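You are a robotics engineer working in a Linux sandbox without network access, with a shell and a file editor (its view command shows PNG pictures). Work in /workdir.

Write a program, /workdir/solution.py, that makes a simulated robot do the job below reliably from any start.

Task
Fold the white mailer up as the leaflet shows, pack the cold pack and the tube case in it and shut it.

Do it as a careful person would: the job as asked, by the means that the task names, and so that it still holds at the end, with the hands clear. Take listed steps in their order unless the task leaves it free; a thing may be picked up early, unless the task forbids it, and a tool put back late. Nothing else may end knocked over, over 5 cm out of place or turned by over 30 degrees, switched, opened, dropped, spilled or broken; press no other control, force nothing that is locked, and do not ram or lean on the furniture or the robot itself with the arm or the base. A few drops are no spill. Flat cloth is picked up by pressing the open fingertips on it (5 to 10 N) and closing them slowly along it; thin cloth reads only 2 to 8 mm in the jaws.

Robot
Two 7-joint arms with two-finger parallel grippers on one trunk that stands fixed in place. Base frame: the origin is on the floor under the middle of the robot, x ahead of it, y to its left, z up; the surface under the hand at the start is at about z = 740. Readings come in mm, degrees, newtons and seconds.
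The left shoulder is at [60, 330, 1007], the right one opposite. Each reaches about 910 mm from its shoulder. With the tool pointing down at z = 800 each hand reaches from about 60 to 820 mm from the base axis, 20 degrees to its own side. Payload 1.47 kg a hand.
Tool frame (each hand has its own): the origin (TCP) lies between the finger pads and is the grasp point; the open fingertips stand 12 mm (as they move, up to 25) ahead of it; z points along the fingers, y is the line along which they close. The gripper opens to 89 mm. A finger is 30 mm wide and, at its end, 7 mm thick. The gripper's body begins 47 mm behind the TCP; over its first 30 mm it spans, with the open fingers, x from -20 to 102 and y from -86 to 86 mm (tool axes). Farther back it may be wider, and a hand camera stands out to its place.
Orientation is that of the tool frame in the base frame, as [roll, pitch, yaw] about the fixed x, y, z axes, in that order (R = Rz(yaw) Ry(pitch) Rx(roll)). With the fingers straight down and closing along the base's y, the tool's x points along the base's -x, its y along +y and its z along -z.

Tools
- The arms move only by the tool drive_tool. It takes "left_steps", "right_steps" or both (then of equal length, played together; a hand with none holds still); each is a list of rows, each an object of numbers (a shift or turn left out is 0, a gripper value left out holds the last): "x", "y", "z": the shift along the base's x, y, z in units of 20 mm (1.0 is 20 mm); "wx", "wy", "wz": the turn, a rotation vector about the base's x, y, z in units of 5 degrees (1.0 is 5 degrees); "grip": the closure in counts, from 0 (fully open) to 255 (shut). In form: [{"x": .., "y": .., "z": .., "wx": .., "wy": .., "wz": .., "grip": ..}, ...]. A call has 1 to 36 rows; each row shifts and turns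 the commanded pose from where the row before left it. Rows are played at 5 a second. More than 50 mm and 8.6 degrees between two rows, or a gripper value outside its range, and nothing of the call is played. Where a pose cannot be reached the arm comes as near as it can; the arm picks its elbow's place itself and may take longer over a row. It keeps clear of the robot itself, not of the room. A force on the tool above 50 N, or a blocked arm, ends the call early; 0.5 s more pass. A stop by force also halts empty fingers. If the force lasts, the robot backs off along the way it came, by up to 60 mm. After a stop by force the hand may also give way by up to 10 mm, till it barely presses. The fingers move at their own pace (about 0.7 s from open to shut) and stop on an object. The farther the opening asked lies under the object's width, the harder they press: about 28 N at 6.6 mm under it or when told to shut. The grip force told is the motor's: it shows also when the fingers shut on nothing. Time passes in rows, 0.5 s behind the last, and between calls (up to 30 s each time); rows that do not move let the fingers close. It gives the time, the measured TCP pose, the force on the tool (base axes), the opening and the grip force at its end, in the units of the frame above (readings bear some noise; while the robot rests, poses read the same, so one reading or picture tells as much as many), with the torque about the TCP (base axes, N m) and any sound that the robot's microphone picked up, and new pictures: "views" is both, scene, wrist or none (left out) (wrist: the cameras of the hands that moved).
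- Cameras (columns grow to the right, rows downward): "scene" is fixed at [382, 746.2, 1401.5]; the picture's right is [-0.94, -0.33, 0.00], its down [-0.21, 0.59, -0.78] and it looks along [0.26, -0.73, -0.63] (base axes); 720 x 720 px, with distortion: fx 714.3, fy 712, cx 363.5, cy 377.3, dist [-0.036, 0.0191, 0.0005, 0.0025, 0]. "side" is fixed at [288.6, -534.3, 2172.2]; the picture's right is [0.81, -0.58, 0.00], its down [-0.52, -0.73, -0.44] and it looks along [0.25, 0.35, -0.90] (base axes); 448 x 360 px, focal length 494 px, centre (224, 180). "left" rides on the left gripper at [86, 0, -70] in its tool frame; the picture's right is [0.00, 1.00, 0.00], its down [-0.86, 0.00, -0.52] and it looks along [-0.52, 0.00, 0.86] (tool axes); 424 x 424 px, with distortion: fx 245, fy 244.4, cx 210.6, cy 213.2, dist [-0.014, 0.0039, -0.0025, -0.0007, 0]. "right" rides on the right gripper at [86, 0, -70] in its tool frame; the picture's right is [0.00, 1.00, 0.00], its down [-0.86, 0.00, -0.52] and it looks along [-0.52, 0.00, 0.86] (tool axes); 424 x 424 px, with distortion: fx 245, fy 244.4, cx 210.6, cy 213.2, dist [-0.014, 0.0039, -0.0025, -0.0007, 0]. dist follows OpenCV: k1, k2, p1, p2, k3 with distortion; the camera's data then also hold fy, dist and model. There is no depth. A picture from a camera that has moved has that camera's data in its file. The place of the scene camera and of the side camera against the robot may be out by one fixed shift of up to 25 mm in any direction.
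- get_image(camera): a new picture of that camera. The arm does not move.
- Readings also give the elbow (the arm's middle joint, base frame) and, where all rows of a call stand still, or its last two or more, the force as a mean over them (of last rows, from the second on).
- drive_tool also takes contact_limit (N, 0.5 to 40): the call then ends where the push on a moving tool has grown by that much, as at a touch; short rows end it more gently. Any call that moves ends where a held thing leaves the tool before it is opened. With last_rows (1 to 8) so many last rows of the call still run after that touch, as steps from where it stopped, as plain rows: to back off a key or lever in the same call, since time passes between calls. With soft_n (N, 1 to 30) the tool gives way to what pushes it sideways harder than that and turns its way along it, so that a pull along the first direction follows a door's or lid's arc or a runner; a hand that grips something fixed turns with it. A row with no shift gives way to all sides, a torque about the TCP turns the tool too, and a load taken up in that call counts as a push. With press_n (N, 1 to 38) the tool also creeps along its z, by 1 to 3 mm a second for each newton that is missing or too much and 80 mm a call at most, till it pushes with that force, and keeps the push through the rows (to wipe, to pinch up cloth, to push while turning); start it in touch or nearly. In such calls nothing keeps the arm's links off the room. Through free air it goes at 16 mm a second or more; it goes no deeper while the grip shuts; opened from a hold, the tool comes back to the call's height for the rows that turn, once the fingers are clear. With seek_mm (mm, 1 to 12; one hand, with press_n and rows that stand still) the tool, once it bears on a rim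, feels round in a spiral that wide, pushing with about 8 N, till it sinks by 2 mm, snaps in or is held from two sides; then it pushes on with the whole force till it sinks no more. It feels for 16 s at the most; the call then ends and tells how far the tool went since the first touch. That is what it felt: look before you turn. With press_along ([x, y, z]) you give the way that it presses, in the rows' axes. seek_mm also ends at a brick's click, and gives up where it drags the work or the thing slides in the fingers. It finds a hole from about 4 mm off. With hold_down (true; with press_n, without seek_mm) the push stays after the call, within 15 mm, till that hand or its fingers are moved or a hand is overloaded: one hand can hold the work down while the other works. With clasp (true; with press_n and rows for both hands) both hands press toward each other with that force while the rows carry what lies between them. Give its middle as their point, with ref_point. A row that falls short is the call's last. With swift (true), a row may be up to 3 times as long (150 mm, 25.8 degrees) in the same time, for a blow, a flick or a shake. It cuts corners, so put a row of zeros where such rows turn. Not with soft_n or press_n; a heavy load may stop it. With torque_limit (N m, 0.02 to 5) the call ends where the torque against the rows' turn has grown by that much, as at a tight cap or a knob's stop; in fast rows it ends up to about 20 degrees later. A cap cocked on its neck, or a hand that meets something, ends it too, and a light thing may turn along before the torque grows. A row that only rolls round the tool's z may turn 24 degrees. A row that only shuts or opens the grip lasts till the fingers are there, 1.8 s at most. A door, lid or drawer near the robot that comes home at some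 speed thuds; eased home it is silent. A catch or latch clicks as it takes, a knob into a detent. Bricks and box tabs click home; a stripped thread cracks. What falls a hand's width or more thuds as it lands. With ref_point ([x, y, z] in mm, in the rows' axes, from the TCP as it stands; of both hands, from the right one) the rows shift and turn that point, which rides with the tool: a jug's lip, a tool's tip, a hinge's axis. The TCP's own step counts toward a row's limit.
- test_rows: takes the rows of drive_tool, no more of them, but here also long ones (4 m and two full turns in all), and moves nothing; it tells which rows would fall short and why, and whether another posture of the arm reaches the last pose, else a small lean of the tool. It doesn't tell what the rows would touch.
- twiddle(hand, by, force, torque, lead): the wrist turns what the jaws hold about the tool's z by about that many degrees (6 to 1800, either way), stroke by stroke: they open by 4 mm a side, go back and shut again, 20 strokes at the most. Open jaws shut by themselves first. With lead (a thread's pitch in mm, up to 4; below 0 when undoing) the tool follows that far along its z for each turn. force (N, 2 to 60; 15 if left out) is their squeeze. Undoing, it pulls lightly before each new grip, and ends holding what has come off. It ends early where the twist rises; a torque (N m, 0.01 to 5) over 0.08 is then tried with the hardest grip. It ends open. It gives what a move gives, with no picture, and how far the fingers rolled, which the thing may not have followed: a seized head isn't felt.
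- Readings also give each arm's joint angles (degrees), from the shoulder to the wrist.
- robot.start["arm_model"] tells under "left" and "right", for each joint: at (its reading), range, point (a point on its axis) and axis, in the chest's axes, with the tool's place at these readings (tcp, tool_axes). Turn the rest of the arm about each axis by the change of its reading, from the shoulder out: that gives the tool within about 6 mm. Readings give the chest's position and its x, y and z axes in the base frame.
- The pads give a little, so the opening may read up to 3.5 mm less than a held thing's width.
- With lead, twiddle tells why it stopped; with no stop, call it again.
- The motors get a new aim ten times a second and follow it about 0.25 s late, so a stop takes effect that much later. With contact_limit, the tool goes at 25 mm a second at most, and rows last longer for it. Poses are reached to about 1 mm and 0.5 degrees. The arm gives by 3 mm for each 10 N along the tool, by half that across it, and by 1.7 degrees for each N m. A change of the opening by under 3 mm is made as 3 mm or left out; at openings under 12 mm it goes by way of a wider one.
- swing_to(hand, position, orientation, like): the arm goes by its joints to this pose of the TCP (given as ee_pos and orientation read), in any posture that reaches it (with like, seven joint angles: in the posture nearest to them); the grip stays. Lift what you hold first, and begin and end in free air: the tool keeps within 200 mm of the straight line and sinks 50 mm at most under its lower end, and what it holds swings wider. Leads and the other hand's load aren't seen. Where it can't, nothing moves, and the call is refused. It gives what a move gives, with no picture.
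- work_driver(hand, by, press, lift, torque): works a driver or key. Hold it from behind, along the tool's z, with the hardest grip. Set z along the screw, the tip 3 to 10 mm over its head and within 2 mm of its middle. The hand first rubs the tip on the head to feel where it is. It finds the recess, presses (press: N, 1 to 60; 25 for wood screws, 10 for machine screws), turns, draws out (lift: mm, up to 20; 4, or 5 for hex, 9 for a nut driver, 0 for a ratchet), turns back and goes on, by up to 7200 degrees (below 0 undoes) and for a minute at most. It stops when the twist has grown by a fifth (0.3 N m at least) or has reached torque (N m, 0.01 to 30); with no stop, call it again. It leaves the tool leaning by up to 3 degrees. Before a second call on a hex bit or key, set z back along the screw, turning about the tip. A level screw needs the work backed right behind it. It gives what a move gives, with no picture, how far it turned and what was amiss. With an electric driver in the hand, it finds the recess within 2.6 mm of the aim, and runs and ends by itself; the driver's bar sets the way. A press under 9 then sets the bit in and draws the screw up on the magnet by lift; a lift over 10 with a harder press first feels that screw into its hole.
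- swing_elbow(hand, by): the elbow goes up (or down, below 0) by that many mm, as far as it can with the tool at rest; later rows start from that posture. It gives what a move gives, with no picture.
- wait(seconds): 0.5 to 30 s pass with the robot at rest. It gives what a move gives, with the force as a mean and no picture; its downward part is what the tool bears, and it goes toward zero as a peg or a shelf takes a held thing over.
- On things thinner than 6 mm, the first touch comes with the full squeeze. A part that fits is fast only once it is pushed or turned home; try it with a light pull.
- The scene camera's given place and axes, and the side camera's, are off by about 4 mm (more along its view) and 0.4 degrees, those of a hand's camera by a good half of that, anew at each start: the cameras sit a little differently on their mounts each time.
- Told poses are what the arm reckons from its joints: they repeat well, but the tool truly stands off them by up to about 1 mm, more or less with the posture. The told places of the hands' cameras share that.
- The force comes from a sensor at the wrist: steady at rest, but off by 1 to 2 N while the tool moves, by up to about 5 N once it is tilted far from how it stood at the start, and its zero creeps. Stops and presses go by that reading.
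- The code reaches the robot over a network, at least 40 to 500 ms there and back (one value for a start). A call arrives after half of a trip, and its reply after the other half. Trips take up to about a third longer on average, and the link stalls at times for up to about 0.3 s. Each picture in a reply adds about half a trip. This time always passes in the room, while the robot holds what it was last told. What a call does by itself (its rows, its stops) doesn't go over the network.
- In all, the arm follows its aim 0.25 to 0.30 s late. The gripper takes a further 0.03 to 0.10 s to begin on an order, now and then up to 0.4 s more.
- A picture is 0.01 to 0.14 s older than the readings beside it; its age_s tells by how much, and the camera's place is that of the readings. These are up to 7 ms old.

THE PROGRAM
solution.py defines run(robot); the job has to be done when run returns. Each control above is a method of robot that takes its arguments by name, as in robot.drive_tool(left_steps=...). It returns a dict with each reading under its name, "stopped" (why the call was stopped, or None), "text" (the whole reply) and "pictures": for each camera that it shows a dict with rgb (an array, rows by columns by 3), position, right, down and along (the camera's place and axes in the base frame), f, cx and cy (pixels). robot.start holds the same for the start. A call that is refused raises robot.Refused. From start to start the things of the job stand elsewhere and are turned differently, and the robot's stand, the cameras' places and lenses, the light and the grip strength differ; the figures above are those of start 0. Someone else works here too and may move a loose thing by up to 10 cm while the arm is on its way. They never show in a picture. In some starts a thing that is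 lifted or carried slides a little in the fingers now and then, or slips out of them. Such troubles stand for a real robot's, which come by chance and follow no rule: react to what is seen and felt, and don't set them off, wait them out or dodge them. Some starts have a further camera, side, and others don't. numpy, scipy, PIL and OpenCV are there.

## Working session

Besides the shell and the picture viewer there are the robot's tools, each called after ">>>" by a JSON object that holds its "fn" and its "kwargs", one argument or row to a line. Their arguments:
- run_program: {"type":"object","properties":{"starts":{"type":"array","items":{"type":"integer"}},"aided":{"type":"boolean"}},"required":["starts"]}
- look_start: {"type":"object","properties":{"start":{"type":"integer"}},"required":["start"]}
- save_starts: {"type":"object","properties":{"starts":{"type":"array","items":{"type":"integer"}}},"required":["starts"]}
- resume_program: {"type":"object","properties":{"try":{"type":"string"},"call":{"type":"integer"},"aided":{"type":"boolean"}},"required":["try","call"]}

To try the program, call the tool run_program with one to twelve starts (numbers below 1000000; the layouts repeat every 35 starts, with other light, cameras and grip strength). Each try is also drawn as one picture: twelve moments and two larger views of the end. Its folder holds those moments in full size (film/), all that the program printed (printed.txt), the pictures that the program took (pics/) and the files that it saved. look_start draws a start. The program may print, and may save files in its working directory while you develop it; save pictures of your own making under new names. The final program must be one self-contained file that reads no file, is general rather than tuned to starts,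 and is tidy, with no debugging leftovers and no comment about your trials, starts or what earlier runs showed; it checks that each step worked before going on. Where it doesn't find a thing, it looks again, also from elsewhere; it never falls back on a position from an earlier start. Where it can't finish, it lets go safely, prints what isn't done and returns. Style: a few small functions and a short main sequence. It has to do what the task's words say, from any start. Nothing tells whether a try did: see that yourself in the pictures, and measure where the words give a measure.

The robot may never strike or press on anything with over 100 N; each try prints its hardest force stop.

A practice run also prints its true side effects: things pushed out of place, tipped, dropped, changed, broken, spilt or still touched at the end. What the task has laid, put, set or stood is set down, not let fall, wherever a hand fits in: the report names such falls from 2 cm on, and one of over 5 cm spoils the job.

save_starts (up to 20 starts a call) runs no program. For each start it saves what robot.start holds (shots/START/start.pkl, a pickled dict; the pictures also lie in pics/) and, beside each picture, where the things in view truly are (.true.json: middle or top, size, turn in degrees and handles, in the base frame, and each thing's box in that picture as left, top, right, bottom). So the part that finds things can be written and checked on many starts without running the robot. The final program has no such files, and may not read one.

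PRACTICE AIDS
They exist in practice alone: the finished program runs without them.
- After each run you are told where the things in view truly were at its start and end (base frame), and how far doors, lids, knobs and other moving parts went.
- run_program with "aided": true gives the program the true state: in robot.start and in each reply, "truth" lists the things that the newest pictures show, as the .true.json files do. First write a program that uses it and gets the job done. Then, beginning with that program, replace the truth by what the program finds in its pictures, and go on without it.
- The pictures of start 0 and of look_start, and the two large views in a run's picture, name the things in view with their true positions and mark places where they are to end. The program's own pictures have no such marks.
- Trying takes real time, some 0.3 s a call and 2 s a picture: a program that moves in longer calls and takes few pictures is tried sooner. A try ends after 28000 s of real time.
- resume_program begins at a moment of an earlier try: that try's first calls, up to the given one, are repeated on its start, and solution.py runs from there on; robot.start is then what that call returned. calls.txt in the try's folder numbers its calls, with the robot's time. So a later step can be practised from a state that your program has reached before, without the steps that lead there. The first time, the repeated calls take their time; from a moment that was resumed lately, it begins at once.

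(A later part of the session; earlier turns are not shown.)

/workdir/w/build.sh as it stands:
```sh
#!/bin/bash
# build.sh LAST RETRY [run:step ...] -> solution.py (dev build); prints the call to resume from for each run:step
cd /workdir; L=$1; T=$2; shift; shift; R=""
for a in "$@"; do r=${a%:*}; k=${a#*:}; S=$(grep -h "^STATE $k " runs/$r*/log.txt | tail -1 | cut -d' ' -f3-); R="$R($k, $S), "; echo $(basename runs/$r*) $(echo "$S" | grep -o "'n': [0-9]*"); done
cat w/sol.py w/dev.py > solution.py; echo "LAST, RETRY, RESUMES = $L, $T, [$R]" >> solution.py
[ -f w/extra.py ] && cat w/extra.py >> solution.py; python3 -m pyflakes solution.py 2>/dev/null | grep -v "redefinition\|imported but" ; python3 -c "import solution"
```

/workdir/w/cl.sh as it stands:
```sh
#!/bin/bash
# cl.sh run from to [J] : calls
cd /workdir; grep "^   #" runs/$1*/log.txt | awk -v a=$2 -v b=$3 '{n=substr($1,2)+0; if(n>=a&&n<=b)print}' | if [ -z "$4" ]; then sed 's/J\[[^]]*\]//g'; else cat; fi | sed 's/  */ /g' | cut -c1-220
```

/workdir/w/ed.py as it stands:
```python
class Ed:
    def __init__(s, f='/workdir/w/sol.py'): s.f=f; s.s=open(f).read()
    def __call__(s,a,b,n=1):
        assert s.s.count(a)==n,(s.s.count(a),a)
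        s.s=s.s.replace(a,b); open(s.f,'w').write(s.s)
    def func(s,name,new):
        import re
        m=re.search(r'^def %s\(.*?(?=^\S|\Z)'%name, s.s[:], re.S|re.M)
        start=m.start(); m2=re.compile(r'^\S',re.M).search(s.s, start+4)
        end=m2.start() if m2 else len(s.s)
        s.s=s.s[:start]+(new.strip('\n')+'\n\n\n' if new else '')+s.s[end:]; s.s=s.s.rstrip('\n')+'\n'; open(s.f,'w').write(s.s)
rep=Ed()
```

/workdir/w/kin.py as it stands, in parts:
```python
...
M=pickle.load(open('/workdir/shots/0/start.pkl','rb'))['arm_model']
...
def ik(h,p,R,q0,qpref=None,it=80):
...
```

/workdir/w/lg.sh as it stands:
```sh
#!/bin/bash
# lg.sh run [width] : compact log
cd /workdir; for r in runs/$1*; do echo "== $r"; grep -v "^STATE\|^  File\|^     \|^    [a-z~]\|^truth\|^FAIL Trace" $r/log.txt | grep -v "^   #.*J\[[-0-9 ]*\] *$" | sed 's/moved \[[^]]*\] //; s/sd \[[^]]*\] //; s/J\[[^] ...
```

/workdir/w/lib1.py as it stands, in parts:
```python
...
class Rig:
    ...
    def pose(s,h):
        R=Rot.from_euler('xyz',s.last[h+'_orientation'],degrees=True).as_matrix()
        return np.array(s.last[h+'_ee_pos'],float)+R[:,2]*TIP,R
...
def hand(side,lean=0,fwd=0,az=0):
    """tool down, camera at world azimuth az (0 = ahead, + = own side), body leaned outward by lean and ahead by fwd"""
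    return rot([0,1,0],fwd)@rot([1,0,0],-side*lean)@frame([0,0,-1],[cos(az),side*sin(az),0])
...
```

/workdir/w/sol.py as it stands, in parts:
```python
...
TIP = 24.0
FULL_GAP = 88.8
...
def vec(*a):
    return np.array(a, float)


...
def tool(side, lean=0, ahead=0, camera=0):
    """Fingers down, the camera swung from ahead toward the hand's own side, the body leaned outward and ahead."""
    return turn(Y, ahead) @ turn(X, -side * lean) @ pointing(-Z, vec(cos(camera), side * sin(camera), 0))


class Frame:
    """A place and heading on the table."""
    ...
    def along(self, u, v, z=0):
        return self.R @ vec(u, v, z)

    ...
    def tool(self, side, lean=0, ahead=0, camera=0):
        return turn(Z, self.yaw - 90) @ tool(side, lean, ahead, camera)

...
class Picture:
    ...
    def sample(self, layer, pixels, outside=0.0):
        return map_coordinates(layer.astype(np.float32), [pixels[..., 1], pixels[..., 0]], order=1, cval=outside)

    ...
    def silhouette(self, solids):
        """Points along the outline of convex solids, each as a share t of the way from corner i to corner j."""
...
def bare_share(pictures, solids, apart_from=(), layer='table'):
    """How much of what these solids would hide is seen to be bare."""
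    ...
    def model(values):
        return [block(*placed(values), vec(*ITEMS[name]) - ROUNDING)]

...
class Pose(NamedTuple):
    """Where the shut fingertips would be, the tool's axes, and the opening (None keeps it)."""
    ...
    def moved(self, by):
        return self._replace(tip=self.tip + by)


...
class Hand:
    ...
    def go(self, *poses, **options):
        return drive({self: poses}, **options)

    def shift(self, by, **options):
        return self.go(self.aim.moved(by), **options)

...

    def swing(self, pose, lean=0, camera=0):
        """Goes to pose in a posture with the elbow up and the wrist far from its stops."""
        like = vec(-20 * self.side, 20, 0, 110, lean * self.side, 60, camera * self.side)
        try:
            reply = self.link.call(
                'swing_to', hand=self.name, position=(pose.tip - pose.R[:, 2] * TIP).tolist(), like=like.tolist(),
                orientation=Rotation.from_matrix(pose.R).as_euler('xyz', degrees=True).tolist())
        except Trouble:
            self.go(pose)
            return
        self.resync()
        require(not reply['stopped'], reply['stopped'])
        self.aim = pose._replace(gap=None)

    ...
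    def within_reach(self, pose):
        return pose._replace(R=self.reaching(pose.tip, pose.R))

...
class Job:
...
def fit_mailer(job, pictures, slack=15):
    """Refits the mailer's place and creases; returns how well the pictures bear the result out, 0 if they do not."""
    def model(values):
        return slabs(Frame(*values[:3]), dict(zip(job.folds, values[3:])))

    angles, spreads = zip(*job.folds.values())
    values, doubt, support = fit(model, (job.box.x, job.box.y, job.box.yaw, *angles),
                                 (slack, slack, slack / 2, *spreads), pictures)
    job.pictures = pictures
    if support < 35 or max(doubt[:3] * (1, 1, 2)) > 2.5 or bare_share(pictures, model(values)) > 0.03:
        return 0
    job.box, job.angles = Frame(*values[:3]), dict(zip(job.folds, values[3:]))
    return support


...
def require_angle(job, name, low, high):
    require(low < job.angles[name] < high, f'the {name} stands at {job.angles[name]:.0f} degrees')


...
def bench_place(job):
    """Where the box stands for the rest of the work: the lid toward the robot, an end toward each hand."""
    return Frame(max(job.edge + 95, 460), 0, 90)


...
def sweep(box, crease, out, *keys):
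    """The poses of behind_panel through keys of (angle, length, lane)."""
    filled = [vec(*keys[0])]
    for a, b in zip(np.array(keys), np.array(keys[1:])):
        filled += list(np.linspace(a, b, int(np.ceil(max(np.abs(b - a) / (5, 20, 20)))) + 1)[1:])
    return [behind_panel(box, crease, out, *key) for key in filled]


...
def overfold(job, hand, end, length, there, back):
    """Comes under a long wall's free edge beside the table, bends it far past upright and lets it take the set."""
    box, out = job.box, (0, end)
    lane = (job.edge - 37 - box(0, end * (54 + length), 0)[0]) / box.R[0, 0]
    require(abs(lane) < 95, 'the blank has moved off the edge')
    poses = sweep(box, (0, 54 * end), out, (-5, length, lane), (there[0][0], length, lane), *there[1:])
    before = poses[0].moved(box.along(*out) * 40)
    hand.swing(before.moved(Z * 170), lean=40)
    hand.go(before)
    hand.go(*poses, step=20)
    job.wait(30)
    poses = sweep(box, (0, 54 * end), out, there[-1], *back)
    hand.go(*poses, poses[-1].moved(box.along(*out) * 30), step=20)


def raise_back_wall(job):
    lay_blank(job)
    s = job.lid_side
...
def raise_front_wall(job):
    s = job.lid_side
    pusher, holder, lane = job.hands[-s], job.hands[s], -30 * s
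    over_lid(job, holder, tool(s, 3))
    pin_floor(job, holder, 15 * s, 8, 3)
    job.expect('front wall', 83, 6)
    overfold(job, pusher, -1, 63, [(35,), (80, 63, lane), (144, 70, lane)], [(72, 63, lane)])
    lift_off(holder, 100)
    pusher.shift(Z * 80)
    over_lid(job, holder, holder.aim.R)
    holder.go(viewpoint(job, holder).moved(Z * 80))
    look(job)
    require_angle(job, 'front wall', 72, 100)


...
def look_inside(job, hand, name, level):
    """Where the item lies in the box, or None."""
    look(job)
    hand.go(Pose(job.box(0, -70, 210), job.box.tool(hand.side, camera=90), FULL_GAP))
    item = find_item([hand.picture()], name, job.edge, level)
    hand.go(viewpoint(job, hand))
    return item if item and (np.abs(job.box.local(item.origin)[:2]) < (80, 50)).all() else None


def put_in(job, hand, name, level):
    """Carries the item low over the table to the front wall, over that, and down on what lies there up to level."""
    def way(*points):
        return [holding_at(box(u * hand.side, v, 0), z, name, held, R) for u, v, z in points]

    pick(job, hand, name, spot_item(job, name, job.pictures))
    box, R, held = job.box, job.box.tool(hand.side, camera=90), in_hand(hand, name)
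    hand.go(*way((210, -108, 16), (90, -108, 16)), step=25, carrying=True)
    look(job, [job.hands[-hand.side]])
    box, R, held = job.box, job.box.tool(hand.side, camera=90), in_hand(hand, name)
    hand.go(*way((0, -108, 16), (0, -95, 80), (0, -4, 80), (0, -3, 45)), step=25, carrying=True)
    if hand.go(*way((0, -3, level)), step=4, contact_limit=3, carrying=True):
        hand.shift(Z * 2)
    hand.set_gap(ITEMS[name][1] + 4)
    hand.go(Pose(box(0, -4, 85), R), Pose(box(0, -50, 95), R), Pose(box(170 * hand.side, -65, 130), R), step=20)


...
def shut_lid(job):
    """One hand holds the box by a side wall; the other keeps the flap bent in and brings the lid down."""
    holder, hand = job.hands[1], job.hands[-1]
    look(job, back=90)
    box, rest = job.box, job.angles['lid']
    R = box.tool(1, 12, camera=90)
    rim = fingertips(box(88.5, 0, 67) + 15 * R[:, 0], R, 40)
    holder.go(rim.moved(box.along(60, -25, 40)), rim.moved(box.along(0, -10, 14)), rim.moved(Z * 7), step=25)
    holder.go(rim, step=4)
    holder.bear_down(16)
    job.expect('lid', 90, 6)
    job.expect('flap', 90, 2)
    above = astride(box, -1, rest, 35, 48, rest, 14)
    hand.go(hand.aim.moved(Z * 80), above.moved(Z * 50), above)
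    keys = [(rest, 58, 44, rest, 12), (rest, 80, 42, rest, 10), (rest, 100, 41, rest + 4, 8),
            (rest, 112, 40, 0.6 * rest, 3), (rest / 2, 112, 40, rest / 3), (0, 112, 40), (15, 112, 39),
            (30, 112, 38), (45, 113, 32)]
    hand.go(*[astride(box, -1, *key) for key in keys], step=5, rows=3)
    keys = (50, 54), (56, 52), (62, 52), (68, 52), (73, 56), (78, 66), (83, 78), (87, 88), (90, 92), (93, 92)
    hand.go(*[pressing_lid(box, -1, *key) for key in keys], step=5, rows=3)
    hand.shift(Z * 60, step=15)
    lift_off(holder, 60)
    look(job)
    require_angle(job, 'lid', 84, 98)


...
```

View /workdir/runs/060_start4/film.png

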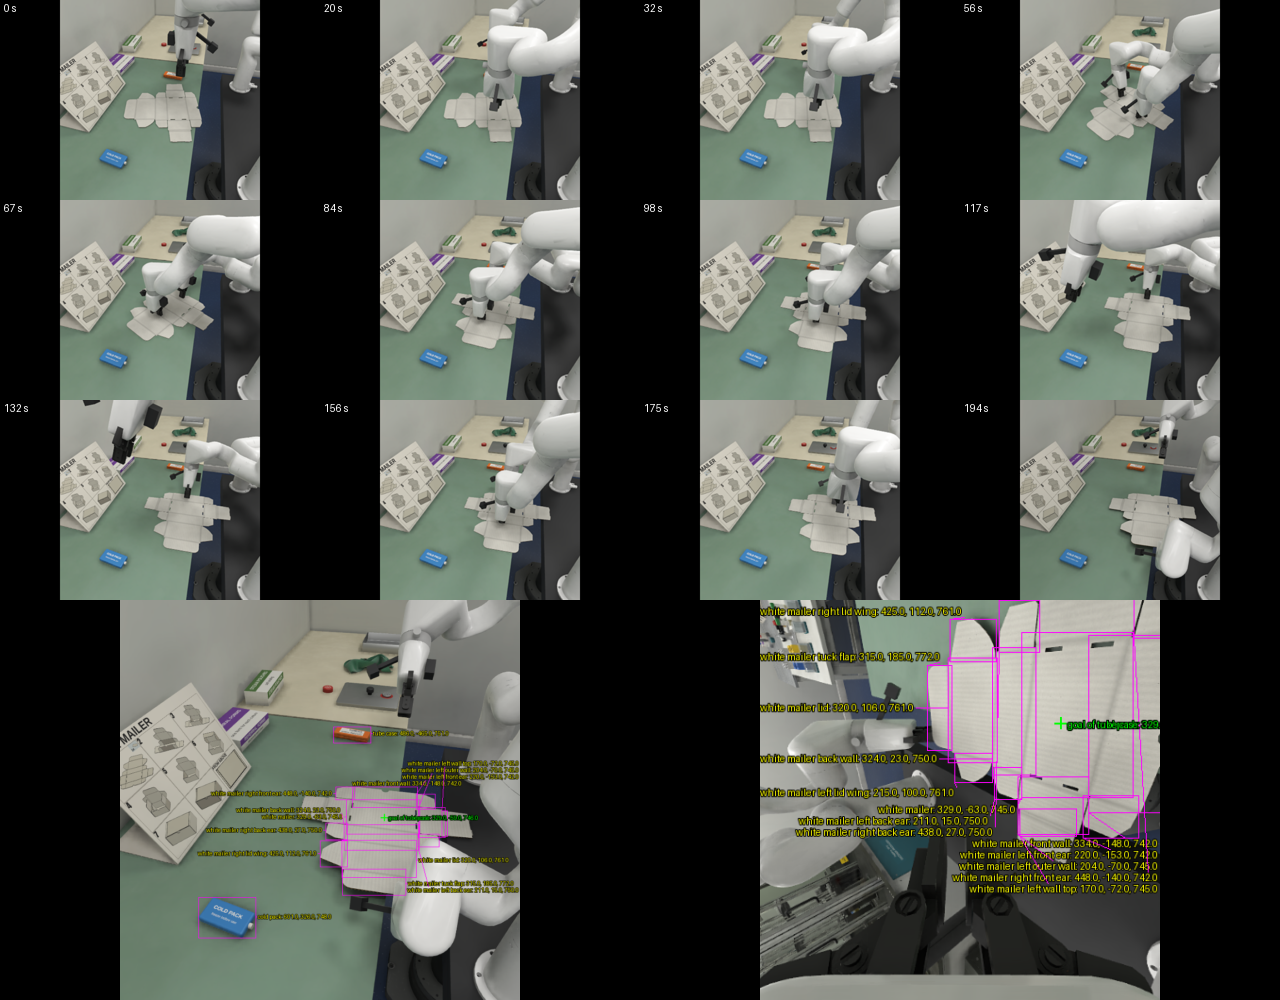

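```bash
cd /workdir; w/cl.sh 060_start4 23 56 J | sed 's/F\[[^]]*\] w[0-9.]* g[0-9]* //g' | cut -c1-140 | awk 'NR%3==0 || NR>24'; w/cl.sh 060_start4 100 110 J | sed 's/F\[[^]]*\] w[0-9.]* g[0-9]* //g' | cut -c1-140; echo; w/cl.sh 059_start4 56 72 J | sed 's/F\[[^]]*\] w[0-9.]* g[0-9]* //g' | cut -c1-140; w/cl.sh 059_start4 86 112 J | sed 's/F\[[^]]*\] w[0-9.]* g[0-9]* //g' | cut -c1-140; cat w/kin.py
```

```text
 #25 drive t41 l [376 157 964] J[ 21 -24 2 142 12 58 107] r [ 376 -251 964] J[-84 -83 54 138 64 115 43] 
 #30 drive t56 l [384 23 768] J[ 58 14 -13 142 14 14 73] r [ 514 -126 767] J[-94 -84 91 112 88 96 -67] 
 #35 drive t67 l [486 28 768] J[ 50 29 -18 116 30 40 -18] r [ 392 -147 767] J[-62 -96 88 148 102 96 -1] 
 #38 drive t74 l [392 49 835] J[ 77 1 -38 143 10 27 59] r [ 484 -125 836] J[-88 -88 79 119 89 107 -55] 
 #43 drive t84 l [463 55 767] J[ 64 25 -32 126 41 34 -5] r [ 444 -143 767] J[-77 -96 87 135 101 101 -25] 
 #46 drive t93 l [345 146 964] J[ 52 -32 -22 147 -4 58 125] r [ 346 -262 964] J[-85 -89 49 143 62 120 38] 
 #51 drive t102 l [361 60 768] J[ 77 11 -34 146 38 22 9] r [ 363 -139 767] J[-60 -95 88 149 100 100 -27] stopped in row 8 (right hand): the 
 #54 drive t106 l [362 71 837] J[ 78 -6 -40 148 8 30 30] 
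 #55 drive t108 l [ 362 72 1023] J[ 72 -25 -31 130 -6 64 45] 
 #56 drive t110 r [ 364 -139 768] J[-60 -95 87 149 100 100 -27] 
 #100 drive t181 l [255 265 709] J[-31 10 19 169 79 37 -87] 
 #101 drive t183 l [256 224 762] J[-13 -12 14 176 78 44 -67] 
 #102 wait t185 l [257 224 762] J[-13 -12 14 176 78 44 -67] r [ 318 -112 763] J[ 13 8 5 159 96 47 -73] 
 #103 drive t186 l [257 224 762] J[-13 -12 14 176 78 44 -67] 
 #104 drive t188 l [257 224 762] J[-13 -12 14 176 78 44 -67] 
 #105 drive t190 r [ 318 -113 760] J[ 13 8 5 159 96 47 -73] 
 #106 drive t191 r [ 316 -166 801] J[ 6 -5 -2 164 77 51 -63] 
 #107 drive t193 r [ 316 -166 1015] J[ 1 -43 -3 156 50 76 -19] 

 #57 drive t117 r [ 321 -136 775] J[ 10 4 2 160 88 48 -69] 
 #58 drive t118 r [ 321 -136 766] J[ 10 6 2 160 90 48 -71] 
 #59 drive t120 r [ 321 -136 763] J[ 10 7 2 159 90 49 -73] 
 #60 drive t121 l [303 124 964] J[ 62 -38 -24 150 -9 59 136] 
 #62 swing t126 l [255 239 879] J[-23 -51 9 176 47 74 -37] 
 #63 drive t129 l [255 240 709] J[ 54 -75 -131 169 -89 43 26] 
 #64 drive t137 l [310 -29 862] J[128 -57 -96 150 -87 19 105] 
 #65 drive t141 l [313 -58 790] J[ 143 -66 -109 141 -110 22 120] 
 #66 wait t171 l [313 -60 790] J[ 143 -67 -109 141 -111 22 120] r [ 325 -141 763] J[ 10 7 1 159 90 49 -73] 
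 #67 drive t178 l [304 94 936] J[ 88 -80 -70 164 -56 46 72] 
 #68 drive t180 r [ 321 -183 884] J[ 2 -25 -4 165 59 60 -42] 
 #69 drive t183 l [303 125 963] J[ 84 -48 -42 150 -26 64 151] r [ 304 -283 964] J[-30 -52 24 154 30 80 69] 
 #72 drive t188 l [ 351 -72 1054] J[153 -16 -90 101 -15 77 65] 
 #86 drive t213 l [ 352 -71 1054] J[ 25 1 28 102 1 75 53] 
 #87 drive t215 l [352 -71 778] J[ 30 23 23 125 -13 33 62] 
 #88 drive t216 l [351 -70 768] J[ 31 24 22 125 -14 31 63] 
 #89 drive t218 l [352 -72 767] J[ 31 24 22 125 -14 31 63] 
 #90 drive t221 r [ 307 -285 963] J[ -6 -47 6 156 16 72 83] 
 #92 swing t225 r [ 261 -254 893] J[ 1 -46 -20 172 26 67 -28] 
 #93 drive t226 r [ 261 -254 724] J[ 27 8 -34 167 74 46 -82] 
 #94 drive t233 r [ 310 -116 795] J[ 41 -6 -16 162 80 35 -51] 
 #95 wait t264 l [354 -71 767] J[ 30 24 23 126 -14 29 62] r [ 310 -114 796] J[ 41 -6 -16 162 81 36 -52] 
 #96 drive t268 r [ 314 -205 786] J[ 29 -7 -26 164 63 42 -56] 
 #97 drive t272 l [ 351 -70 1047] J[ 26 1 27 104 1 73 53] 
 #98 drive t273 r [ 315 -206 866] J[ 21 -28 -21 166 41 50 -32] 
 #99 drive t276 l [ 308 119 1053] J[ 11 -37 17 136 20 77 111] 
 #100 drive t279 l [307 119 963] J[ 12 -36 21 149 24 62 109] r [ 307 -289 964] J[-17 -48 14 155 21 75 76] 
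 #103 drive t283 r [ 490 -366 958] J[ -3 4 -21 118 38 80 -39] 
 #104 drive t287 l [ 378 -152 1054] J[ 31 24 36 75 -14 86 67] 
 #105 drive t288 l [ 377 -152 893] J[ 30 28 32 96 -17 61 70] 
 #106 drive t290 l [ 377 -142 844] J[ 30 30 31 102 -18 54 71] 
 #107 drive t292 l [ 378 -141 794] J[ 31 35 28 103 -21 48 72] 
 #108 drive t295 l [ 378 -136 793] J[ 31 34 28 104 -21 47 72] 
 #109 drive t300 l [515 34 793] J[ 24 28 10 111 -6 42 127] 
 #110 drive t302 l [517 33 793] J[ 24 28 10 111 -6 42 127] 
 #111 drive t305 r [ 430 -204 964] J[ -2 -17 15 135 16 60 94] 
import numpy as np, pickle
from scipy.spatial.transform import Rotation as Rot
M=pickle.load(open('/workdir/shots/0/start.pkl','rb'))['arm_model']
def rv(a,t):
    K=np.array([[0,-a[2],a[1]],[a[2],0,-a[0]],[-a[1],a[0],0]]); return np.eye(3)+np.sin(t)*K+(1-np.cos(t))*K@K
def fk(h,q,full=False):
    m=M[h]; R=np.eye(3); t=np.zeros(3); P=[];A=[];Rs=[]
    for a,p,q0,qi in zip(m['axis'],m['point'],m['at'],q):
        a=np.array(a)/np.linalg.norm(a); p=np.array(p)
        P.append(R@p+t+[0,0,1007]);A.append(R@a)
        Q=rv(a,np.radians(qi-q0)); t=t+R@(p-Q@p); R=R@Q
    tcp=R@m['tcp']+t+[0,0,1007]; Rt=R@np.array(m['tool_axes']).T
    return (tcp,Rt,np.array(P),np.array(A)) if full else (tcp,Rt)
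def ik(h,p,R,q0,qpref=None,it=80):
    q=np.array(q0,float); lo,hi=np.array(M[h]['range']).T
    for i in range(it):
        t,Rt,P,A=fk(h,q,True)
        e=np.r_[(p-t)/200,Rot.from_matrix(R@Rt.T).as_rotvec()]
        J=np.vstack([np.cross(A,t-P).T/200,A.T])
        Ji=J.T@np.linalg.inv(J@J.T+1e-3*np.eye(6))
        d=Ji@e
        if qpref is not None and i<it-20:
            w=np.array([0,0,1,0,0,0,0.]); d+=(np.eye(7)-Ji@J)@(w*np.radians(qpref-q))*0.5
        d*=min(1,0.3/np.abs(d).max()) if np.abs(d).max()>0 else 1
        q=np.clip(q+np.degrees(d),lo+2,hi-2)
    t,Rt=fk(h,q)
    return q,np.linalg.norm(t-p),np.degrees(np.linalg.norm(Rot.from_matrix(R@Rt.T).as_rotvec()))
if __name__=='__main__':
    np.set_printoptions(precision=1,suppress=True)
    print(fk('left',[26.4, 16.0, -2.0, 99.6, 0.6, 64.4, -65.4]))
    for h in('left','right'):
        t,Rt,P,A=fk(h,np.zeros(7),True); print(t,Rt,P,A,sep='\n')
```

```bash
cd /workdir/w; cat > t8.py <<'E'
import sys; sys.path.insert(0,'/workdir/w')
from sol import *
import kin
np.set_printoptions(precision=0,suppress=True,linewidth=200)
print(kin.M['left']['range'])
def path(edge,yb,end,s=1):
    box=Frame(edge+3.5+38,yb*s,3)
    length=223 if end==1 else 63
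    lane=(edge+3.5-37-box(0,end*(54+length),0)[0])/box.R[0,0]
    l2=-20 if end==1 else -30
    there=[(10,length,lane),(45,223,l2),(100,223,l2),(105,72,l2),(156,72,l2)] if end==1 else [(35,63,lane),(80,63,l2),(144,70,l2)]
    P=sweep(box,(0,54*end),(0,end),(-5,length,lane),*there)
    b=P[0].moved(box.along(0,end)*40)
    return [b.moved(Z*170),b.moved(Z*85),b]+P
for end,h in ((1,'left'),(-1,'right')):
  for yb in (-55,-80):
    for q0 in ([0,0,0,150,70,50,-60],[0,0,0,150,-110,-50,120]):
        q=np.array(q0,float); Q=[]
        for p in path(290,yb,end):
            q,e,a=kin.ik(h,p.tip-p.R[:,2]*TIP,p.R,q,0,120); Q.append(np.r_[q,e])
        Q=np.array(Q); print(end,yb,q0,'J4max',Q[:,3].max().round(),'err',Q[:,7].max().round(1))
        if yb==-80: print(Q[[0,2,3,5,8,12,-12,-1],:7])
E
python3 t8.py
```

```text
[[-175.0, 175.0], [-116.0, 118.0], [-175.0, 175.0], [-3.0, 181.0], [-175.0, 175.0], [-95.0, 178.0], [-175.0, 175.0]]
1 -55 [0, 0, 0, 150, 70, 50, -60] J4max 177.0 err 0.0
1 -55 [0, 0, 0, 150, -110, -50, 120] J4max 163.0 err 0.0
1 -80 [0, 0, 0, 150, 70, 50, -60] J4max 179.0 err 0.0
[[-15. -51.  -0. 177.  42.  70. -33.]
 [ -3.   9.  -0. 169.  88.  40. -88.]
 [  9.  10.   0. 168. 100.  40. -87.]
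 [ 10.  -5.   0. 174.  89.  39. -72.]
 [ 11. -25.   0. 177.  70.  42. -46.]
 [ 17. -36.   0. 172.  58.  45. -24.]
 [ 51.   4.  -0. 148. 105.  23. -45.]
 [ 55.  13.  -0. 140. 112.  21. -48.]]
1 -80 [0, 0, 0, 150, -110, -50, 120] J4max 166.0 err 0.0
[[ -29.   -3.   -0.  158. -135.  -55.  118.]
 [ -39.   38.    0.  160. -102.  -32.   61.]
 [ -27.   38.    0.  166.  -83.  -36.   51.]
 [ -27.   28.   -0.  166.  -98.  -36.   69.]
 [ -20.   13.    0.  163. -112.  -41.   96.]
 [  -6.    0.    0.  155. -119.  -47.  125.]
 [  27.   19.   -0.  149.  -75.  -35.  109.]
 [  34.   25.   -0.  143.  -65.  -34.  106.]]
-1 -55 [0, 0, 0, 150, 70, 50, -60] J4max 176.0 err 0.0
-1 -55 [0, 0, 0, 150, -110, -50, 120] J4max 163.0 err 0.0
-1 -80 [0, 0, 0, 150, 70, 50, -60] J4max 175.0 err 0.0
[[-17. -45.  -0. 171.  39.  74. -38.]
 [ -6.   6.  -0. 168.  75.  41. -81.]
 [  6.   6.   0. 169.  86.  40. -81.]
 [  6.   2.  -0. 170.  83.  40. -77.]
 [  6.  -5.   0. 172.  79.  41. -71.]
 [  9. -11.   0. 173.  75.  41. -63.]
 [ 16. -11.   0. 166.  73.  41. -51.]
 [ 28.  -6.   0. 163.  84.  36. -51.]]
-1 -80 [0, 0, 0, 150, -110, -50, 120] J4max 161.0 err 0.0
[[ -27.   -2.   -0.  153. -139.  -59.  119.]
 [ -35.   36.    0.  153. -118.  -35.   77.]
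 [ -27.   35.    0.  159. -103.  -35.   68.]
 [ -27.   32.   -0.  159. -106.  -35.   73.]
 [ -25.   28.   -0.  160. -109.  -37.   78.]
 [ -21.   23.    0.  160. -111.  -39.   86.]
 [  -9.   19.   -0.  152. -112.  -43.  103.]
 [   2.   20.    0.  153. -100.  -41.  102.]]
```

```bash
cd /workdir/w
python3 - <<'E'
from ed import rep
rep('''    def swing(self, pose, lean=0, camera=0):
        """Goes to pose in a posture with the elbow up and the wrist far from its stops."""
        like = vec(-20 * self.side, 20, 0, 110, lean * self.side, 60, camera * self.side)
''','''    def swing(self, pose, lean=0, camera=0, flipped=False):
        """Goes to pose with the elbow up; a flipped wrist leaves more room close to the shoulder."""
        away = pose.tip - self.shoulder
        inward = np.degrees(np.arctan2(-self.side * away[1], away[0]))
        like = vec(inward, 0, 0, 125, 1.3 * lean, 60, inward + camera - 1.3 * lean)
        if flipped:
            like[4:] = like[4] - 180, -like[5], like[6] + 180
''')
rep('''    before = poses[0].moved(box.along(*out) * 40)
    hand.swing(before.moved(Z * 170), lean=40)
    hand.go(before)
''','''    before, clear = poses[0].moved(box.along(*out) * 40), poses[0].moved(box.along(0, 130 * end, 220))
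    cramped = job.edge < 320
    hand.swing(clear, lean=40, flipped=cramped)
    hand.go(before.moved(Z * 110), before)
''')
rep('''    hand.go(*poses, poses[-1].moved(box.along(*out) * 30), step=20)
''','''    hand.go(*poses, poses[-1].moved(box.along(*out) * 30), step=20)
    hand.go(clear)
    if cramped:
        hand.swing(clear, lean=40)
''')
rep("    pusher.shift(Z * 80)\n","")
rep("max(job.edge + 95, 460)","max(job.edge + 70, 460)")
rep("hand.go(Pose(job.box(0, -70, 210), job.box.tool(hand.side, camera=90), FULL_GAP))","hand.go(hand.within_reach(Pose(job.box(0, -70, 210), job.box.tool(hand.side, camera=90), FULL_GAP)))")
rep("way((0, -108, 16), (0, -95, 80), (0, -4, 80), (0, -3, 45))","way((50, -108, 16), (40, -98, 80), (0, -40, 80), (0, -4, 80), (0, -3, 45))")
rep("require_angle(job, 'lid', 84, 98)","require_angle(job, 'lid', 82, 98)")
rep('''    job.pictures = pictures
    if support < 35 or max(doubt[:3] * (1, 1, 2)) > 2.5 or bare_share(pictures, model(values)) > 0.03:
        return 0
''','''    job.pictures, solids = pictures, model(values)
    in_view = sum(np.isfinite(p.sample(p.ground, p.silhouette(solids)[3], np.nan)).sum() for p in pictures)
    if support < max(35, 0.4 * in_view) or max(doubt[:3] * (1, 1, 2)) > 2.5 or bare_share(pictures, solids) > 0.03:
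        return 0
''')
E
cd ..; w/lg.sh 060_start6 190 | sed -n '14,60p' | cut -c1-130; w/build.sh 20 True
```

```text
 fit #42 ok [532.8 -55.6 1.7] err [-0.2 -0.6 -0.3] n 348 / 377 sh 0.001 
 fit #47 ok [533.9 -54.6 1.8] err [-0.1 -0.6 -0.2] n 205 / 222 sh 0.000 
 fit #57 ok [537.9 -58.8 1.6] err [-0.1 0.2 -0.4] n 338 / 372 sh 0.001 BW=87/86 LBE=-10/-12 RBE=-10/-12
STEP 3 raise_front_wall call 57 t 151.4
 fit #63 ok [540.8 -59.6 1.7] err [ 0.8 -0.6 0.7] n 157 / 172 sh 0.002 BW=83/82 LBE=-10/-12 RBE=-9/-12
 fit #75 ok [541.3 -57.3 0.9] err [-0.7 -0.3 -0.1] n 309 / 350 sh 0.000 FW=83/82 BW=81/81 LBE=-10/-12 RBE=-11/-12
STEP 4 turn_to_bench call 75 t 219.3
 fit #84 ok [593.6 -2.5 90.4] err [-0.4 -1.5 0.4] n 115 / 132 sh 0.000 FW=90/90 BW=79/78 LBE=-9/-12 RBE=-9
STEP 5 fold_ears call 84 t 243.2
 fit #96 ok [595.8 -2.5 90.9] err [-0.2 -1.5 0.9] n 139 / 153 sh 0.000 FW=90/90 BW=78/77 LBE=-10/-12 RFE=83/80 RBE=93/90
STEP 6 fold_ears call 96 t 271.8
 fit #102 ok [594.6 -1.5 91. ] err [ 0.6 -0.5 -0. ] n 257 / 300 sh 0.000 FW=83 BW=79 LBE=-10/-12 RFE=83/80 RBE=93/90
 fit #109 ok [595.6 -0.4 90.6] err [-1.4 -0.4 -0.4] n 99 / 127 sh 0.000 FW=90/90 BW=78/78 LBE=-10 RFE=83/80 RBE=93/90
 fit #121 ok [598.1 -1.4 90.7] err [ 0.1 -0.4 -0.3] n 121 / 154 sh 0.000 FW=90/91 BW=78/77 LFE=83/82 LBE=93/91 RFE=83/80 RBE=93/90
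STEP 7 raise_side_wall call 121 t 319.0
 fit #129 ok [595.8 -0.9 91. ] err [-0.2 -0.9 -0. ] n 110 / 138 sh 0.000 FW=90/90 BW=77/76 LFE=83/87 LBE=93/91 LOW=21/21 RFE=83/80
STEP 8 roll_side_wall call 129 t 337.7
 fit #135 ok [596.3 -0.3 90.6] err [-0.7 -0.3 -0.4] n 90 / 107 sh 0.000 FW=90/91 BW=88/86 LFE=83/87 LBE=93/91 LOW=21/21 RFE=83/80 
 #145 drive t386 l [601 90 786] F[-10.7 8.3 29. ] w9.6 g26 heard: click, click
 fit #150 ok [596.7 -0.4 90.4] err [-0.3 -0.4 -0.6] n 80 / 90 sh 0.001 FW=90/91 BW=89/88 RFE=83/80 RBE=93/90
STEP 9 raise_side_wall call 150 t 395.4
 fit #156 ok [597.5 -0.6 90.9] err [ 0.5 -0.6 -0.1] n 210 / 233 sh 0.001 FW=91 BW=89 RFE=83/80 RBE=93/90
 fit #163 ok [598.4 -2.3 91.2] err [ 0.4 -0.3 0.2] n 98 / 125 sh 0.000 FW=90/90 BW=89/88 RFE=83/80 RBE=93/90
 fit #171 ok [598.4 -1.6 91.4] err [ 0.4 -0.6 0.4] n 87 / 110 sh 0.000 FW=90/90 BW=89/88 RFE=83/86 RBE=93/90 ROW=20
STEP 10 roll_side_wall call 171 t 433.5
 #180 drive t456 r [608 -91 787] F[-9.9 -6.2 24.3] w9.6 g21 heard: click, click
 fit #185 ok [598.6 -2.3 91.4] err [-0.4 -1.3 0.4] n 60 / 95 sh 0.001 FW=91/90 BW=90/89
STEP 11 fold_flap call 185 t 465.4
 fit #193 ok [597.8 -2.5 91. ] err [-0.2 -1.5 0. ] n 75 / 124 sh 0.001 FW=90/90 BW=89/89 FLAP=58
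STEP 12 fold_wing call 193 t 488.5
 fit #199 ok [598.5 0.5 90.9] err [-1.5 -1.5 -0.1] n 65 / 109 sh 0.001 FW=90/90 BW=89/89 FLAP=53 RW=94
STEP 13 fold_wing call 199 t 505.6
 fit #205 ok [599.5 1.1 90.9] err [ 0.5 -0.9 -0.1] n 181 / 213 sh 0.001 FW=91 BW=89 FLAP=55/55 RW=94/89
 fit #212 ok [602. 2.4 90.6] err [-0. -0.6 -0.4] n 81 / 94 sh 0.001 FW=90/90 BW=89/89 FLAP=55 RW=94/89
 fit #219 ok [603.7 0.9 91.1] err [-0.3 -0.1 0.1] n 93 / 104 sh 0.001 FW=90/90 BW=89/89 LID=-29 FLAP=55 LW=95 RW=94/89
STEP 14 pack call 219 t 544.6
 fit #225 ok [604. 0.4 91.2] err [ 0. -0.6 0.2] n 266 / 300 sh 0.000 FW=91 BW=89 LID=-30 FLAP=52/50 LW=93/96 RW=93/89
TROUBLE Trouble('left hand out of reach, approached as far as the arm can: row 6 (row 6: the arm is stretched; short by 8.0 mm and
 fit #237 ok [603.5 0.7 91.4] err [-0.5 -0.3 0.4] n 216 / 228 sh 0.000 FW=90 BW=89 LID=-31/-30 FLAP=52/50 LW=94/96 RW=94/89
 fit #240 ok [604.1 0.4 91.2] err [ 0.1 -0.6 0.2] n 267 / 301 sh 0.000 FW=91 BW=89 LID=-30 FLAP=52/50 LW=93/96 RW=93/89
 fit #243 ok [604.1 0.2 91.2] err [ 0.1 -0.8 0.2] n 269 / 303 sh 0.000 FW=91 BW=89 LID=-30 FLAP=52/50 LW=93/96 RW=93/89
TROUBLE Trouble('left hand out of reach, approached as far as the arm can: row 6 (row 6: the arm is stretched; short by 9.0 mm and
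 fit #255 ok [603.6 0.7 91.4] err [-0.4 -0.3 0.4] n 216 / 236 sh 0.000 FW=90 BW=89 LID=-31/-30 FLAP=53/50 LW=94/96 RW=94/89
 fit #258 ok [604.1 0.2 91.1] err [ 0.1 -0.8 0.1] n 271 / 298 sh 0.000 FW=91 BW=89 LID=-30 FLAP=52/50 LW=93/96 RW=93/89
 fit #261 ok [604. 0.3 91.2] err [ 0. -0.7 0.2] n 276 / 303 sh 0.000 FW=91 BW=89 LID=-30 FLAP=52/50 LW=93/96 RW=93/89
TROUBLE Trouble('left hand out of reach, approached as far as the arm can: row 6 (row 6: the arm is stretched; short by 9.0 mm and
 fit #273 ok [603.3 0.8 91.3] err [-0.7 -0.2 0.3] n 213 / 237 sh 0.000 FW=90 BW=89 LID=-31/-30 FLAP=54/50 LW=94/96 RW=94/89
```

>>> {"fn": "run_program", "kwargs": {
  "starts": [4,6,22],
  "aided": true
}}

```text
start 4: the program ran to its end; ended at 922 s after 419 calls; force stops 3, the hardest at 50 N; side effects: none; picture: runs/061_start4/film.png
truly, at the start (base frame, mm): white mailer middle [406.0, -47.0, 741.0], turned -76.0 degrees; cold pack middle [601.0, 326.0, 748.0], turned 172.0 degrees; white mailer inside top [410.0, -46.0, 743.0], turned -76.0 degrees; tube case middle [483.0, -349.0, 751.0], turned -6.0 degrees; white mailer right inner wall middle [454.0, -235.0, 741.0], turned to 0.0 degrees (shut 90.0, open 0.0); white mailer right wall top middle [446.0, -201.0, 741.0], turned to 0.0 degrees (shut 90.0, open 0.0); white mailer right front ear middle [353.0, -178.0, 741.0], turned to -0.0 degrees (shut 90.0, open 0.0); white mailer right outer wall middle [437.0, -168.0, 741.0], turned to -0.0 degrees (shut 90.0, open 0.0); white mailer left outer wall middle [375.0, 74.0, 741.0], turned to -0.0 degrees (shut 90.0, open 0.0); white mailer left wall top middle [366.0, 108.0, 741.0], turned to 0.0 degrees (shut 90.0, open 0.0); white mailer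 left inner wall middle [357.0, 141.0, 741.0], turned to 0.0 degrees (shut 90.0, open 0.0); white mailer left back ear middle [459.0, 85.0, 741.0], turned to 0.0 degrees (shut 90.0, open 0.0); white mailer left front ear middle [296.0, 42.0, 741.0], turned to -0.0 degrees (shut 90.0, open 0.0); white mailer right back ear middle [516.0, -136.0, 741.0], turned to 0.0 degrees (shut 90.0, open 0.0); white mailer front wall middle [323.0, -68.0, 741.0], turned to 0.0 degrees (shut 90.0, open 0.0); white mailer back wall middle [489.0, -25.0, 741.0], turned to -0.0 degrees (shut 90.0, open 0.0)
truly, at the end (base frame, mm): white mailer middle [505.0, 4.0, 741.0], turned 99.0 degrees; cold pack middle [511.0, 3.0, 751.0], turned -80.0 degrees; white mailer inside top [501.0, 4.0, 743.0], turned 99.0 degrees; tube case middle [506.0, 5.0, 771.0], turned -82.0 degrees; white mailer tuck flap middle [540.0, 10.0, 885.0], turned to 62.7 degrees (shut 90.0, open 0.0); white mailer lid middle [482.0, 1.0, 847.0], turned to 35.2 degrees (shut 90.0, open 0.0); white mailer left lid wing middle [513.0, -78.0, 834.0], turned to 89.3 degrees (shut 90.0, open 0.0); white mailer right lid wing middle [489.0, 82.0, 834.0], turned to 96.2 degrees (shut 90.0, open 0.0); white mailer left wall top middle [518.0, -85.0, 805.0], turned to 81.1 degrees (shut 90.0, open 0.0); white mailer right wall top middle [491.0, 93.0, 805.0], turned to 80.7 degrees (shut 90.0, open 0.0); white mailer left inner wall middle [518.0, -81.0, 775.0], turned to 98.1 degrees (shut 90.0, open 0.0); white mailer front wall middle [558.0, 12.0, 773.0], turned to 89.4 degrees (shut 90.0, open 0.0); white mailer left front ear middle [548.0, -80.0, 772.0], turned to 89.5 degrees (shut 90.0, open 0.0); white mailer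 left outer wall middle [519.0, -88.0, 773.0], turned to 89.6 degrees (shut 90.0, open 0.0); white mailer left back ear middle [489.0, -89.0, 771.0], turned to 89.5 degrees (shut 90.0, open 0.0); white mailer back wall middle [452.0, -4.0, 773.0], turned to 90.7 degrees (shut 90.0, open 0.0)
truly, parts that move: white mailer right inner wall turns from 90 (shut) to 0 (open) degrees: 0 at the start, 0 to 109 on the way, 98.6 at the end; white mailer right wall top turns from 90 (shut) to 0 (open) degrees: 0 at the start, 0 to 99.2 on the way, 80.7 at the end; white mailer right front ear turns from 90 (shut) to 0 (open) degrees: -0 at the start, -6.2 to 161.6 on the way, 89.5 at the end; white mailer right outer wall turns from 90 (shut) to 0 (open) degrees: -0 at the start, -0 to 90.4 on the way, 89.6 at the end; white mailer left outer wall turns from 90 (shut) to 0 (open) degrees: -0 at the start, -0 to 90.4 on the way, 89.6 at the end; white mailer left wall top turns from 90 (shut) to 0 (open) degrees: 0 at the start, -0.1 to 99.3 on the way, 81.1 at the end; white mailer left inner wall turns from 90 (shut) to 0 (open) degrees: 0 at the start, 0 to 103.7 on the way, 98.1 at the end; white mailer left back ear turns from 90 (shut) to 0 (open) degrees: 0 at the start, -30.5 to 165.7 on the way, 89.5 at the end
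raise_back_wall: stopped in row 19 (right hand): the force on the tool passed its limit at 50 N (the readings are from after the stop); the commanded pose is now the measured one
shut_lid: stopped in row 17 (left hand): the force on the tool passed its limit at 50 N (the readings are from after the stop); the commanded pose is now the measured one
shut_lid: stopped in row 27 (right hand): the force on the tool passed its limit at 50 N (the readings are from after the stop); the commanded pose is now the measured one
shut_lid: right hand out of reach, approached as far as the arm can: row 9 (row 9: the arm is stretched; short by 27.0 mm and 7.0 degrees)
shut_lid: right hand out of reach, approached as far as the arm can: row 8 (row 8: the arm is stretched; short by 44.0 mm and 7.0 degrees)
FAIL ['STEP 16 shut_lid call 332 t 754.0'] Trouble('shut lid') | if RETRY: attempt(job, *step)

start 6: the program ran to its end; ended at 668 s after 307 calls; force stops 0; side effects: none; picture: runs/061_start6/film.png
truly, at the start (base frame, mm): white mailer middle [684.0, -31.0, 741.0], turned 70.0 degrees; cold pack middle [783.0, 398.0, 748.0], turned -28.0 degrees; white mailer inside top [680.0, -30.0, 743.0], turned 70.0 degrees; tube case middle [761.0, -389.0, 751.0], turned -24.0 degrees
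truly, at the end (base frame, mm): white mailer middle [577.0, 0.0, 741.0], turned 91.0 degrees; cold pack middle [783.0, 398.0, 748.0], turned -28.0 degrees; white mailer inside top [573.0, 0.0, 743.0], turned 91.0 degrees; tube case middle [761.0, -389.0, 751.0], turned -24.0 degrees; white mailer left lid wing middle [515.0, -83.0, 861.0], turned to 89.3 degrees (shut 90.0, open 0.0); white mailer tuck flap middle [476.0, -2.0, 920.0], turned to 50.8 degrees (shut 90.0, open 0.0); white mailer left wall top middle [578.0, -90.0, 805.0], turned to 80.4 degrees (shut 90.0, open 0.0); white mailer lid middle [494.0, -2.0, 849.0], turned to -31.1 degrees (shut 90.0, open 0.0); white mailer left outer wall middle [578.0, -93.0, 773.0], turned to 89.6 degrees (shut 90.0, open 0.0); white mailer left back ear middle [548.0, -91.0, 772.0], turned to 89.5 degrees (shut 90.0, open 0.0); white mailer left inner wall middle [578.0, -86.0, 775.0], turned to 98.8 degrees (shut 90.0, open 0.0); white mailer left front ear middle [608.0, -89.0, 771.0], turned to 89.5 degrees (shut 90.0, open 0.0); white mailer back wall middle [522.0, -1.0, 773.0], turned to 89.2 degrees (shut 90.0, open 0.0); white mailer right lid wing middle [512.0, 78.0, 861.0], turned to 96.3 degrees (shut 90.0, open 0.0); white mailer front wall middle [630.0, 1.0, 773.0], turned to 90.4 degrees (shut 90.0, open 0.0); white mailer right wall top middle [575.0, 90.0, 805.0], turned to 79.9 degrees (shut 90.0, open 0.0)
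truly, parts that move: white mailer left inner wall turns from 90 (shut) to 0 (open) degrees: 0 at the start, 0 to 110.6 on the way, 98.8 at the end; white mailer left wall top turns from 90 (shut) to 0 (open) degrees: 0 at the start, 0 to 98.8 on the way, 80.4 at the end; white mailer left outer wall turns from 90 (shut) to 0 (open) degrees: -0 at the start, -0.3 to 90.3 on the way, 89.6 at the end; white mailer left back ear turns from 90 (shut) to 0 (open) degrees: 0 at the start, -24.6 to 167.2 on the way, 89.5 at the end; white mailer left front ear turns from 90 (shut) to 0 (open) degrees: -0 at the start, -4.6 to 159.7 on the way, 89.5 at the end; white mailer left lid wing turns from 90 (shut) to 0 (open) degrees: 0 at the start, -6.1 to 172 on the way, 89.3 at the end; white mailer right lid wing turns from 90 (shut) to 0 (open) degrees: 0 at the start, 0 to 172 on the way, 96.3 at the end; white mailer right back ear turns from 90 (shut) to 0 (open) degrees: 0 at the start, -24.6 to 170.6 on the way, 89.5 at the end
pack: left hand out of reach, approached as far as the arm can: row 15 (row 15: the arm is stretched; short by 10.0 mm and 3.0 degrees)
pack: left hand out of reach, approached as far as the arm can: row 15 (row 15: the arm is stretched; short by 11.0 mm and 4.0 degrees)
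pack: left hand out of reach, approached as far as the arm can: row 15 (row 15: the arm is stretched; short by 11.0 mm and 4.0 degrees)
pack: left hand out of reach, approached as far as the arm can: row 15 (row 15: the arm is stretched; short by 11.0 mm and 4.0 degrees)
FAIL ['STEP 14 pack call 221 t 553.7'] Trouble('pack') | if RETRY: attempt(job, *step)

start 22: the program ran to its end; ended at 368 s after 177 calls; force stops 2, the hardest at 50 N; side effects: none; picture: runs/061_start22/film.png
truly, at the start (base frame, mm): white mailer middle [523.0, 208.0, 741.0], turned 130.0 degrees; cold pack middle [442.0, 457.0, 748.0], turned 105.0 degrees; white mailer inside top [520.0, 205.0, 743.0], turned 130.0 degrees; tube case middle [444.0, -191.0, 751.0], turned 165.0 degrees; white mailer right inner wall middle [398.0, 357.0, 741.0], turned to 0.0 degrees (shut 90.0, open 0.0); white mailer right front ear middle [514.0, 349.0, 741.0], turned to -0.0 degrees (shut 90.0, open 0.0); white mailer right wall top middle [420.0, 331.0, 741.0], turned to 0.0 degrees (shut 90.0, open 0.0); white mailer left lid wing middle [460.0, 18.0, 741.0], turned to 0.0 degrees (shut 90.0, open 0.0); white mailer tuck flap middle [331.0, 48.0, 741.0], turned to -0.0 degrees (shut 90.0, open 0.0); white mailer right outer wall middle [442.0, 304.0, 741.0], turned to -0.0 degrees (shut 90.0, open 0.0); white mailer lid middle [393.0, 99.0, 741.0], turned to -0.0 degrees (shut 90.0, open 0.0); white mailer left back ear middle [531.0, 67.0, 741.0], turned to 0.0 degrees (shut 90.0, open 0.0); white mailer right back ear middle [385.0, 241.0, 741.0], turned to 0.0 degrees (shut 90.0, open 0.0); white mailer back wall middle [457.0, 153.0, 741.0], turned to -0.0 degrees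 (shut 90.0, open 0.0); white mailer front wall middle [588.0, 263.0, 741.0], turned to 0.0 degrees (shut 90.0, open 0.0); white mailer right lid wing middle [325.0, 180.0, 741.0], turned to 0.0 degrees (shut 90.0, open 0.0)
truly, at the end (base frame, mm): white mailer middle [346.0, 48.0, 741.0], turned 174.0 degrees; cold pack middle [459.0, 509.0, 748.0], turned 104.0 degrees; white mailer inside top [346.0, 44.0, 743.0], turned 174.0 degrees; tube case middle [612.0, -324.0, 751.0], turned 164.0 degrees; white mailer tuck flap middle [335.0, -59.0, 929.0], turned to 1.0 degrees (shut 90.0, open 0.0); white mailer lid middle [337.0, -38.0, 852.0], turned to 0.7 degrees (shut 90.0, open 0.0); white mailer left lid wing middle [442.0, -49.0, 852.0], turned to 0.2 degrees (shut 90.0, open 0.0); white mailer right lid wing middle [233.0, -27.0, 852.0], turned to 0.1 degrees (shut 90.0, open 0.0); white mailer back wall middle [340.0, -14.0, 772.0], turned to 73.3 degrees (shut 90.0, open 0.0); white mailer left back ear middle [452.0, -31.0, 769.0], turned to -14.0 degrees (shut 90.0, open 0.0); white mailer right back ear middle [227.0, -8.0, 769.0], turned to -14.0 degrees (shut 90.0, open 0.0); white mailer front wall middle [355.0, 133.0, 742.0], turned to 1.1 degrees (shut 90.0, open 0.0); white mailer left outer wall middle [470.0, 36.0, 742.0], turned to 0.0 degrees (shut 90.0, open 0.0); white mailer left front ear middle [468.0, 120.0, 742.0], turned to 0.0 degrees (shut 90.0, open 0.0); white mailer right outer wall middle [222.0, 61.0, 742.0], turned to 0.1 degrees (shut 90.0, open 0.0); white mailer left wall top middle [505.0, 32.0, 742.0], turned to -0.0 degrees (shut 90.0, open 0.0)
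truly, parts that move: white mailer right inner wall turns from 90 (shut) to 0 (open) degrees: 0 at the start, 0 to 0 on the way, -0 at the end; white mailer right front ear turns from 90 (shut) to 0 (open) degrees: -0 at the start, -0 to 0.1 on the way, 0.1 at the end; white mailer right wall top turns from 90 (shut) to 0 (open) degrees: 0 at the start, 0 to 0.1 on the way, 0 at the end; white mailer left lid wing turns from 90 (shut) to 0 (open) degrees: 0 at the start, 0 to 0.2 on the way, 0.2 at the end; white mailer tuck flap turns from 90 (shut) to 0 (open) degrees: -0 at the start, -0 to 1.3 on the way, 1 at the end; white mailer right outer wall turns from 90 (shut) to 0 (open) degrees: -0 at the start, -0 to 0.3 on the way, 0.1 at the end; white mailer lid turns from 90 (shut) to 0 (open) degrees: -0 at the start, -13.7 to 5.6 on the way, 0.7 at the end; white mailer left back ear turns from 90 (shut) to 0 (open) degrees: 0 at the start, -28.8 to 0.2 on the way, -14 at the end
raise_front_wall: stopped in row 7 (left hand): the force on the tool passed its limit at 50 N (the readings are from after the stop); the commanded pose is now the measured one
raise_front_wall: stopped in row 7 (left hand): the force on the tool passed its limit at 50 N (the readings are from after the stop); the commanded pose is now the measured one
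raise_front_wall: the blank has moved off the edge
raise_front_wall: the blank has moved off the edge
FAIL ['STEP 3 raise_front_wall call 94 t 216.9'] Trouble('raise front wall') | if RETRY: attempt(job, *step)
```

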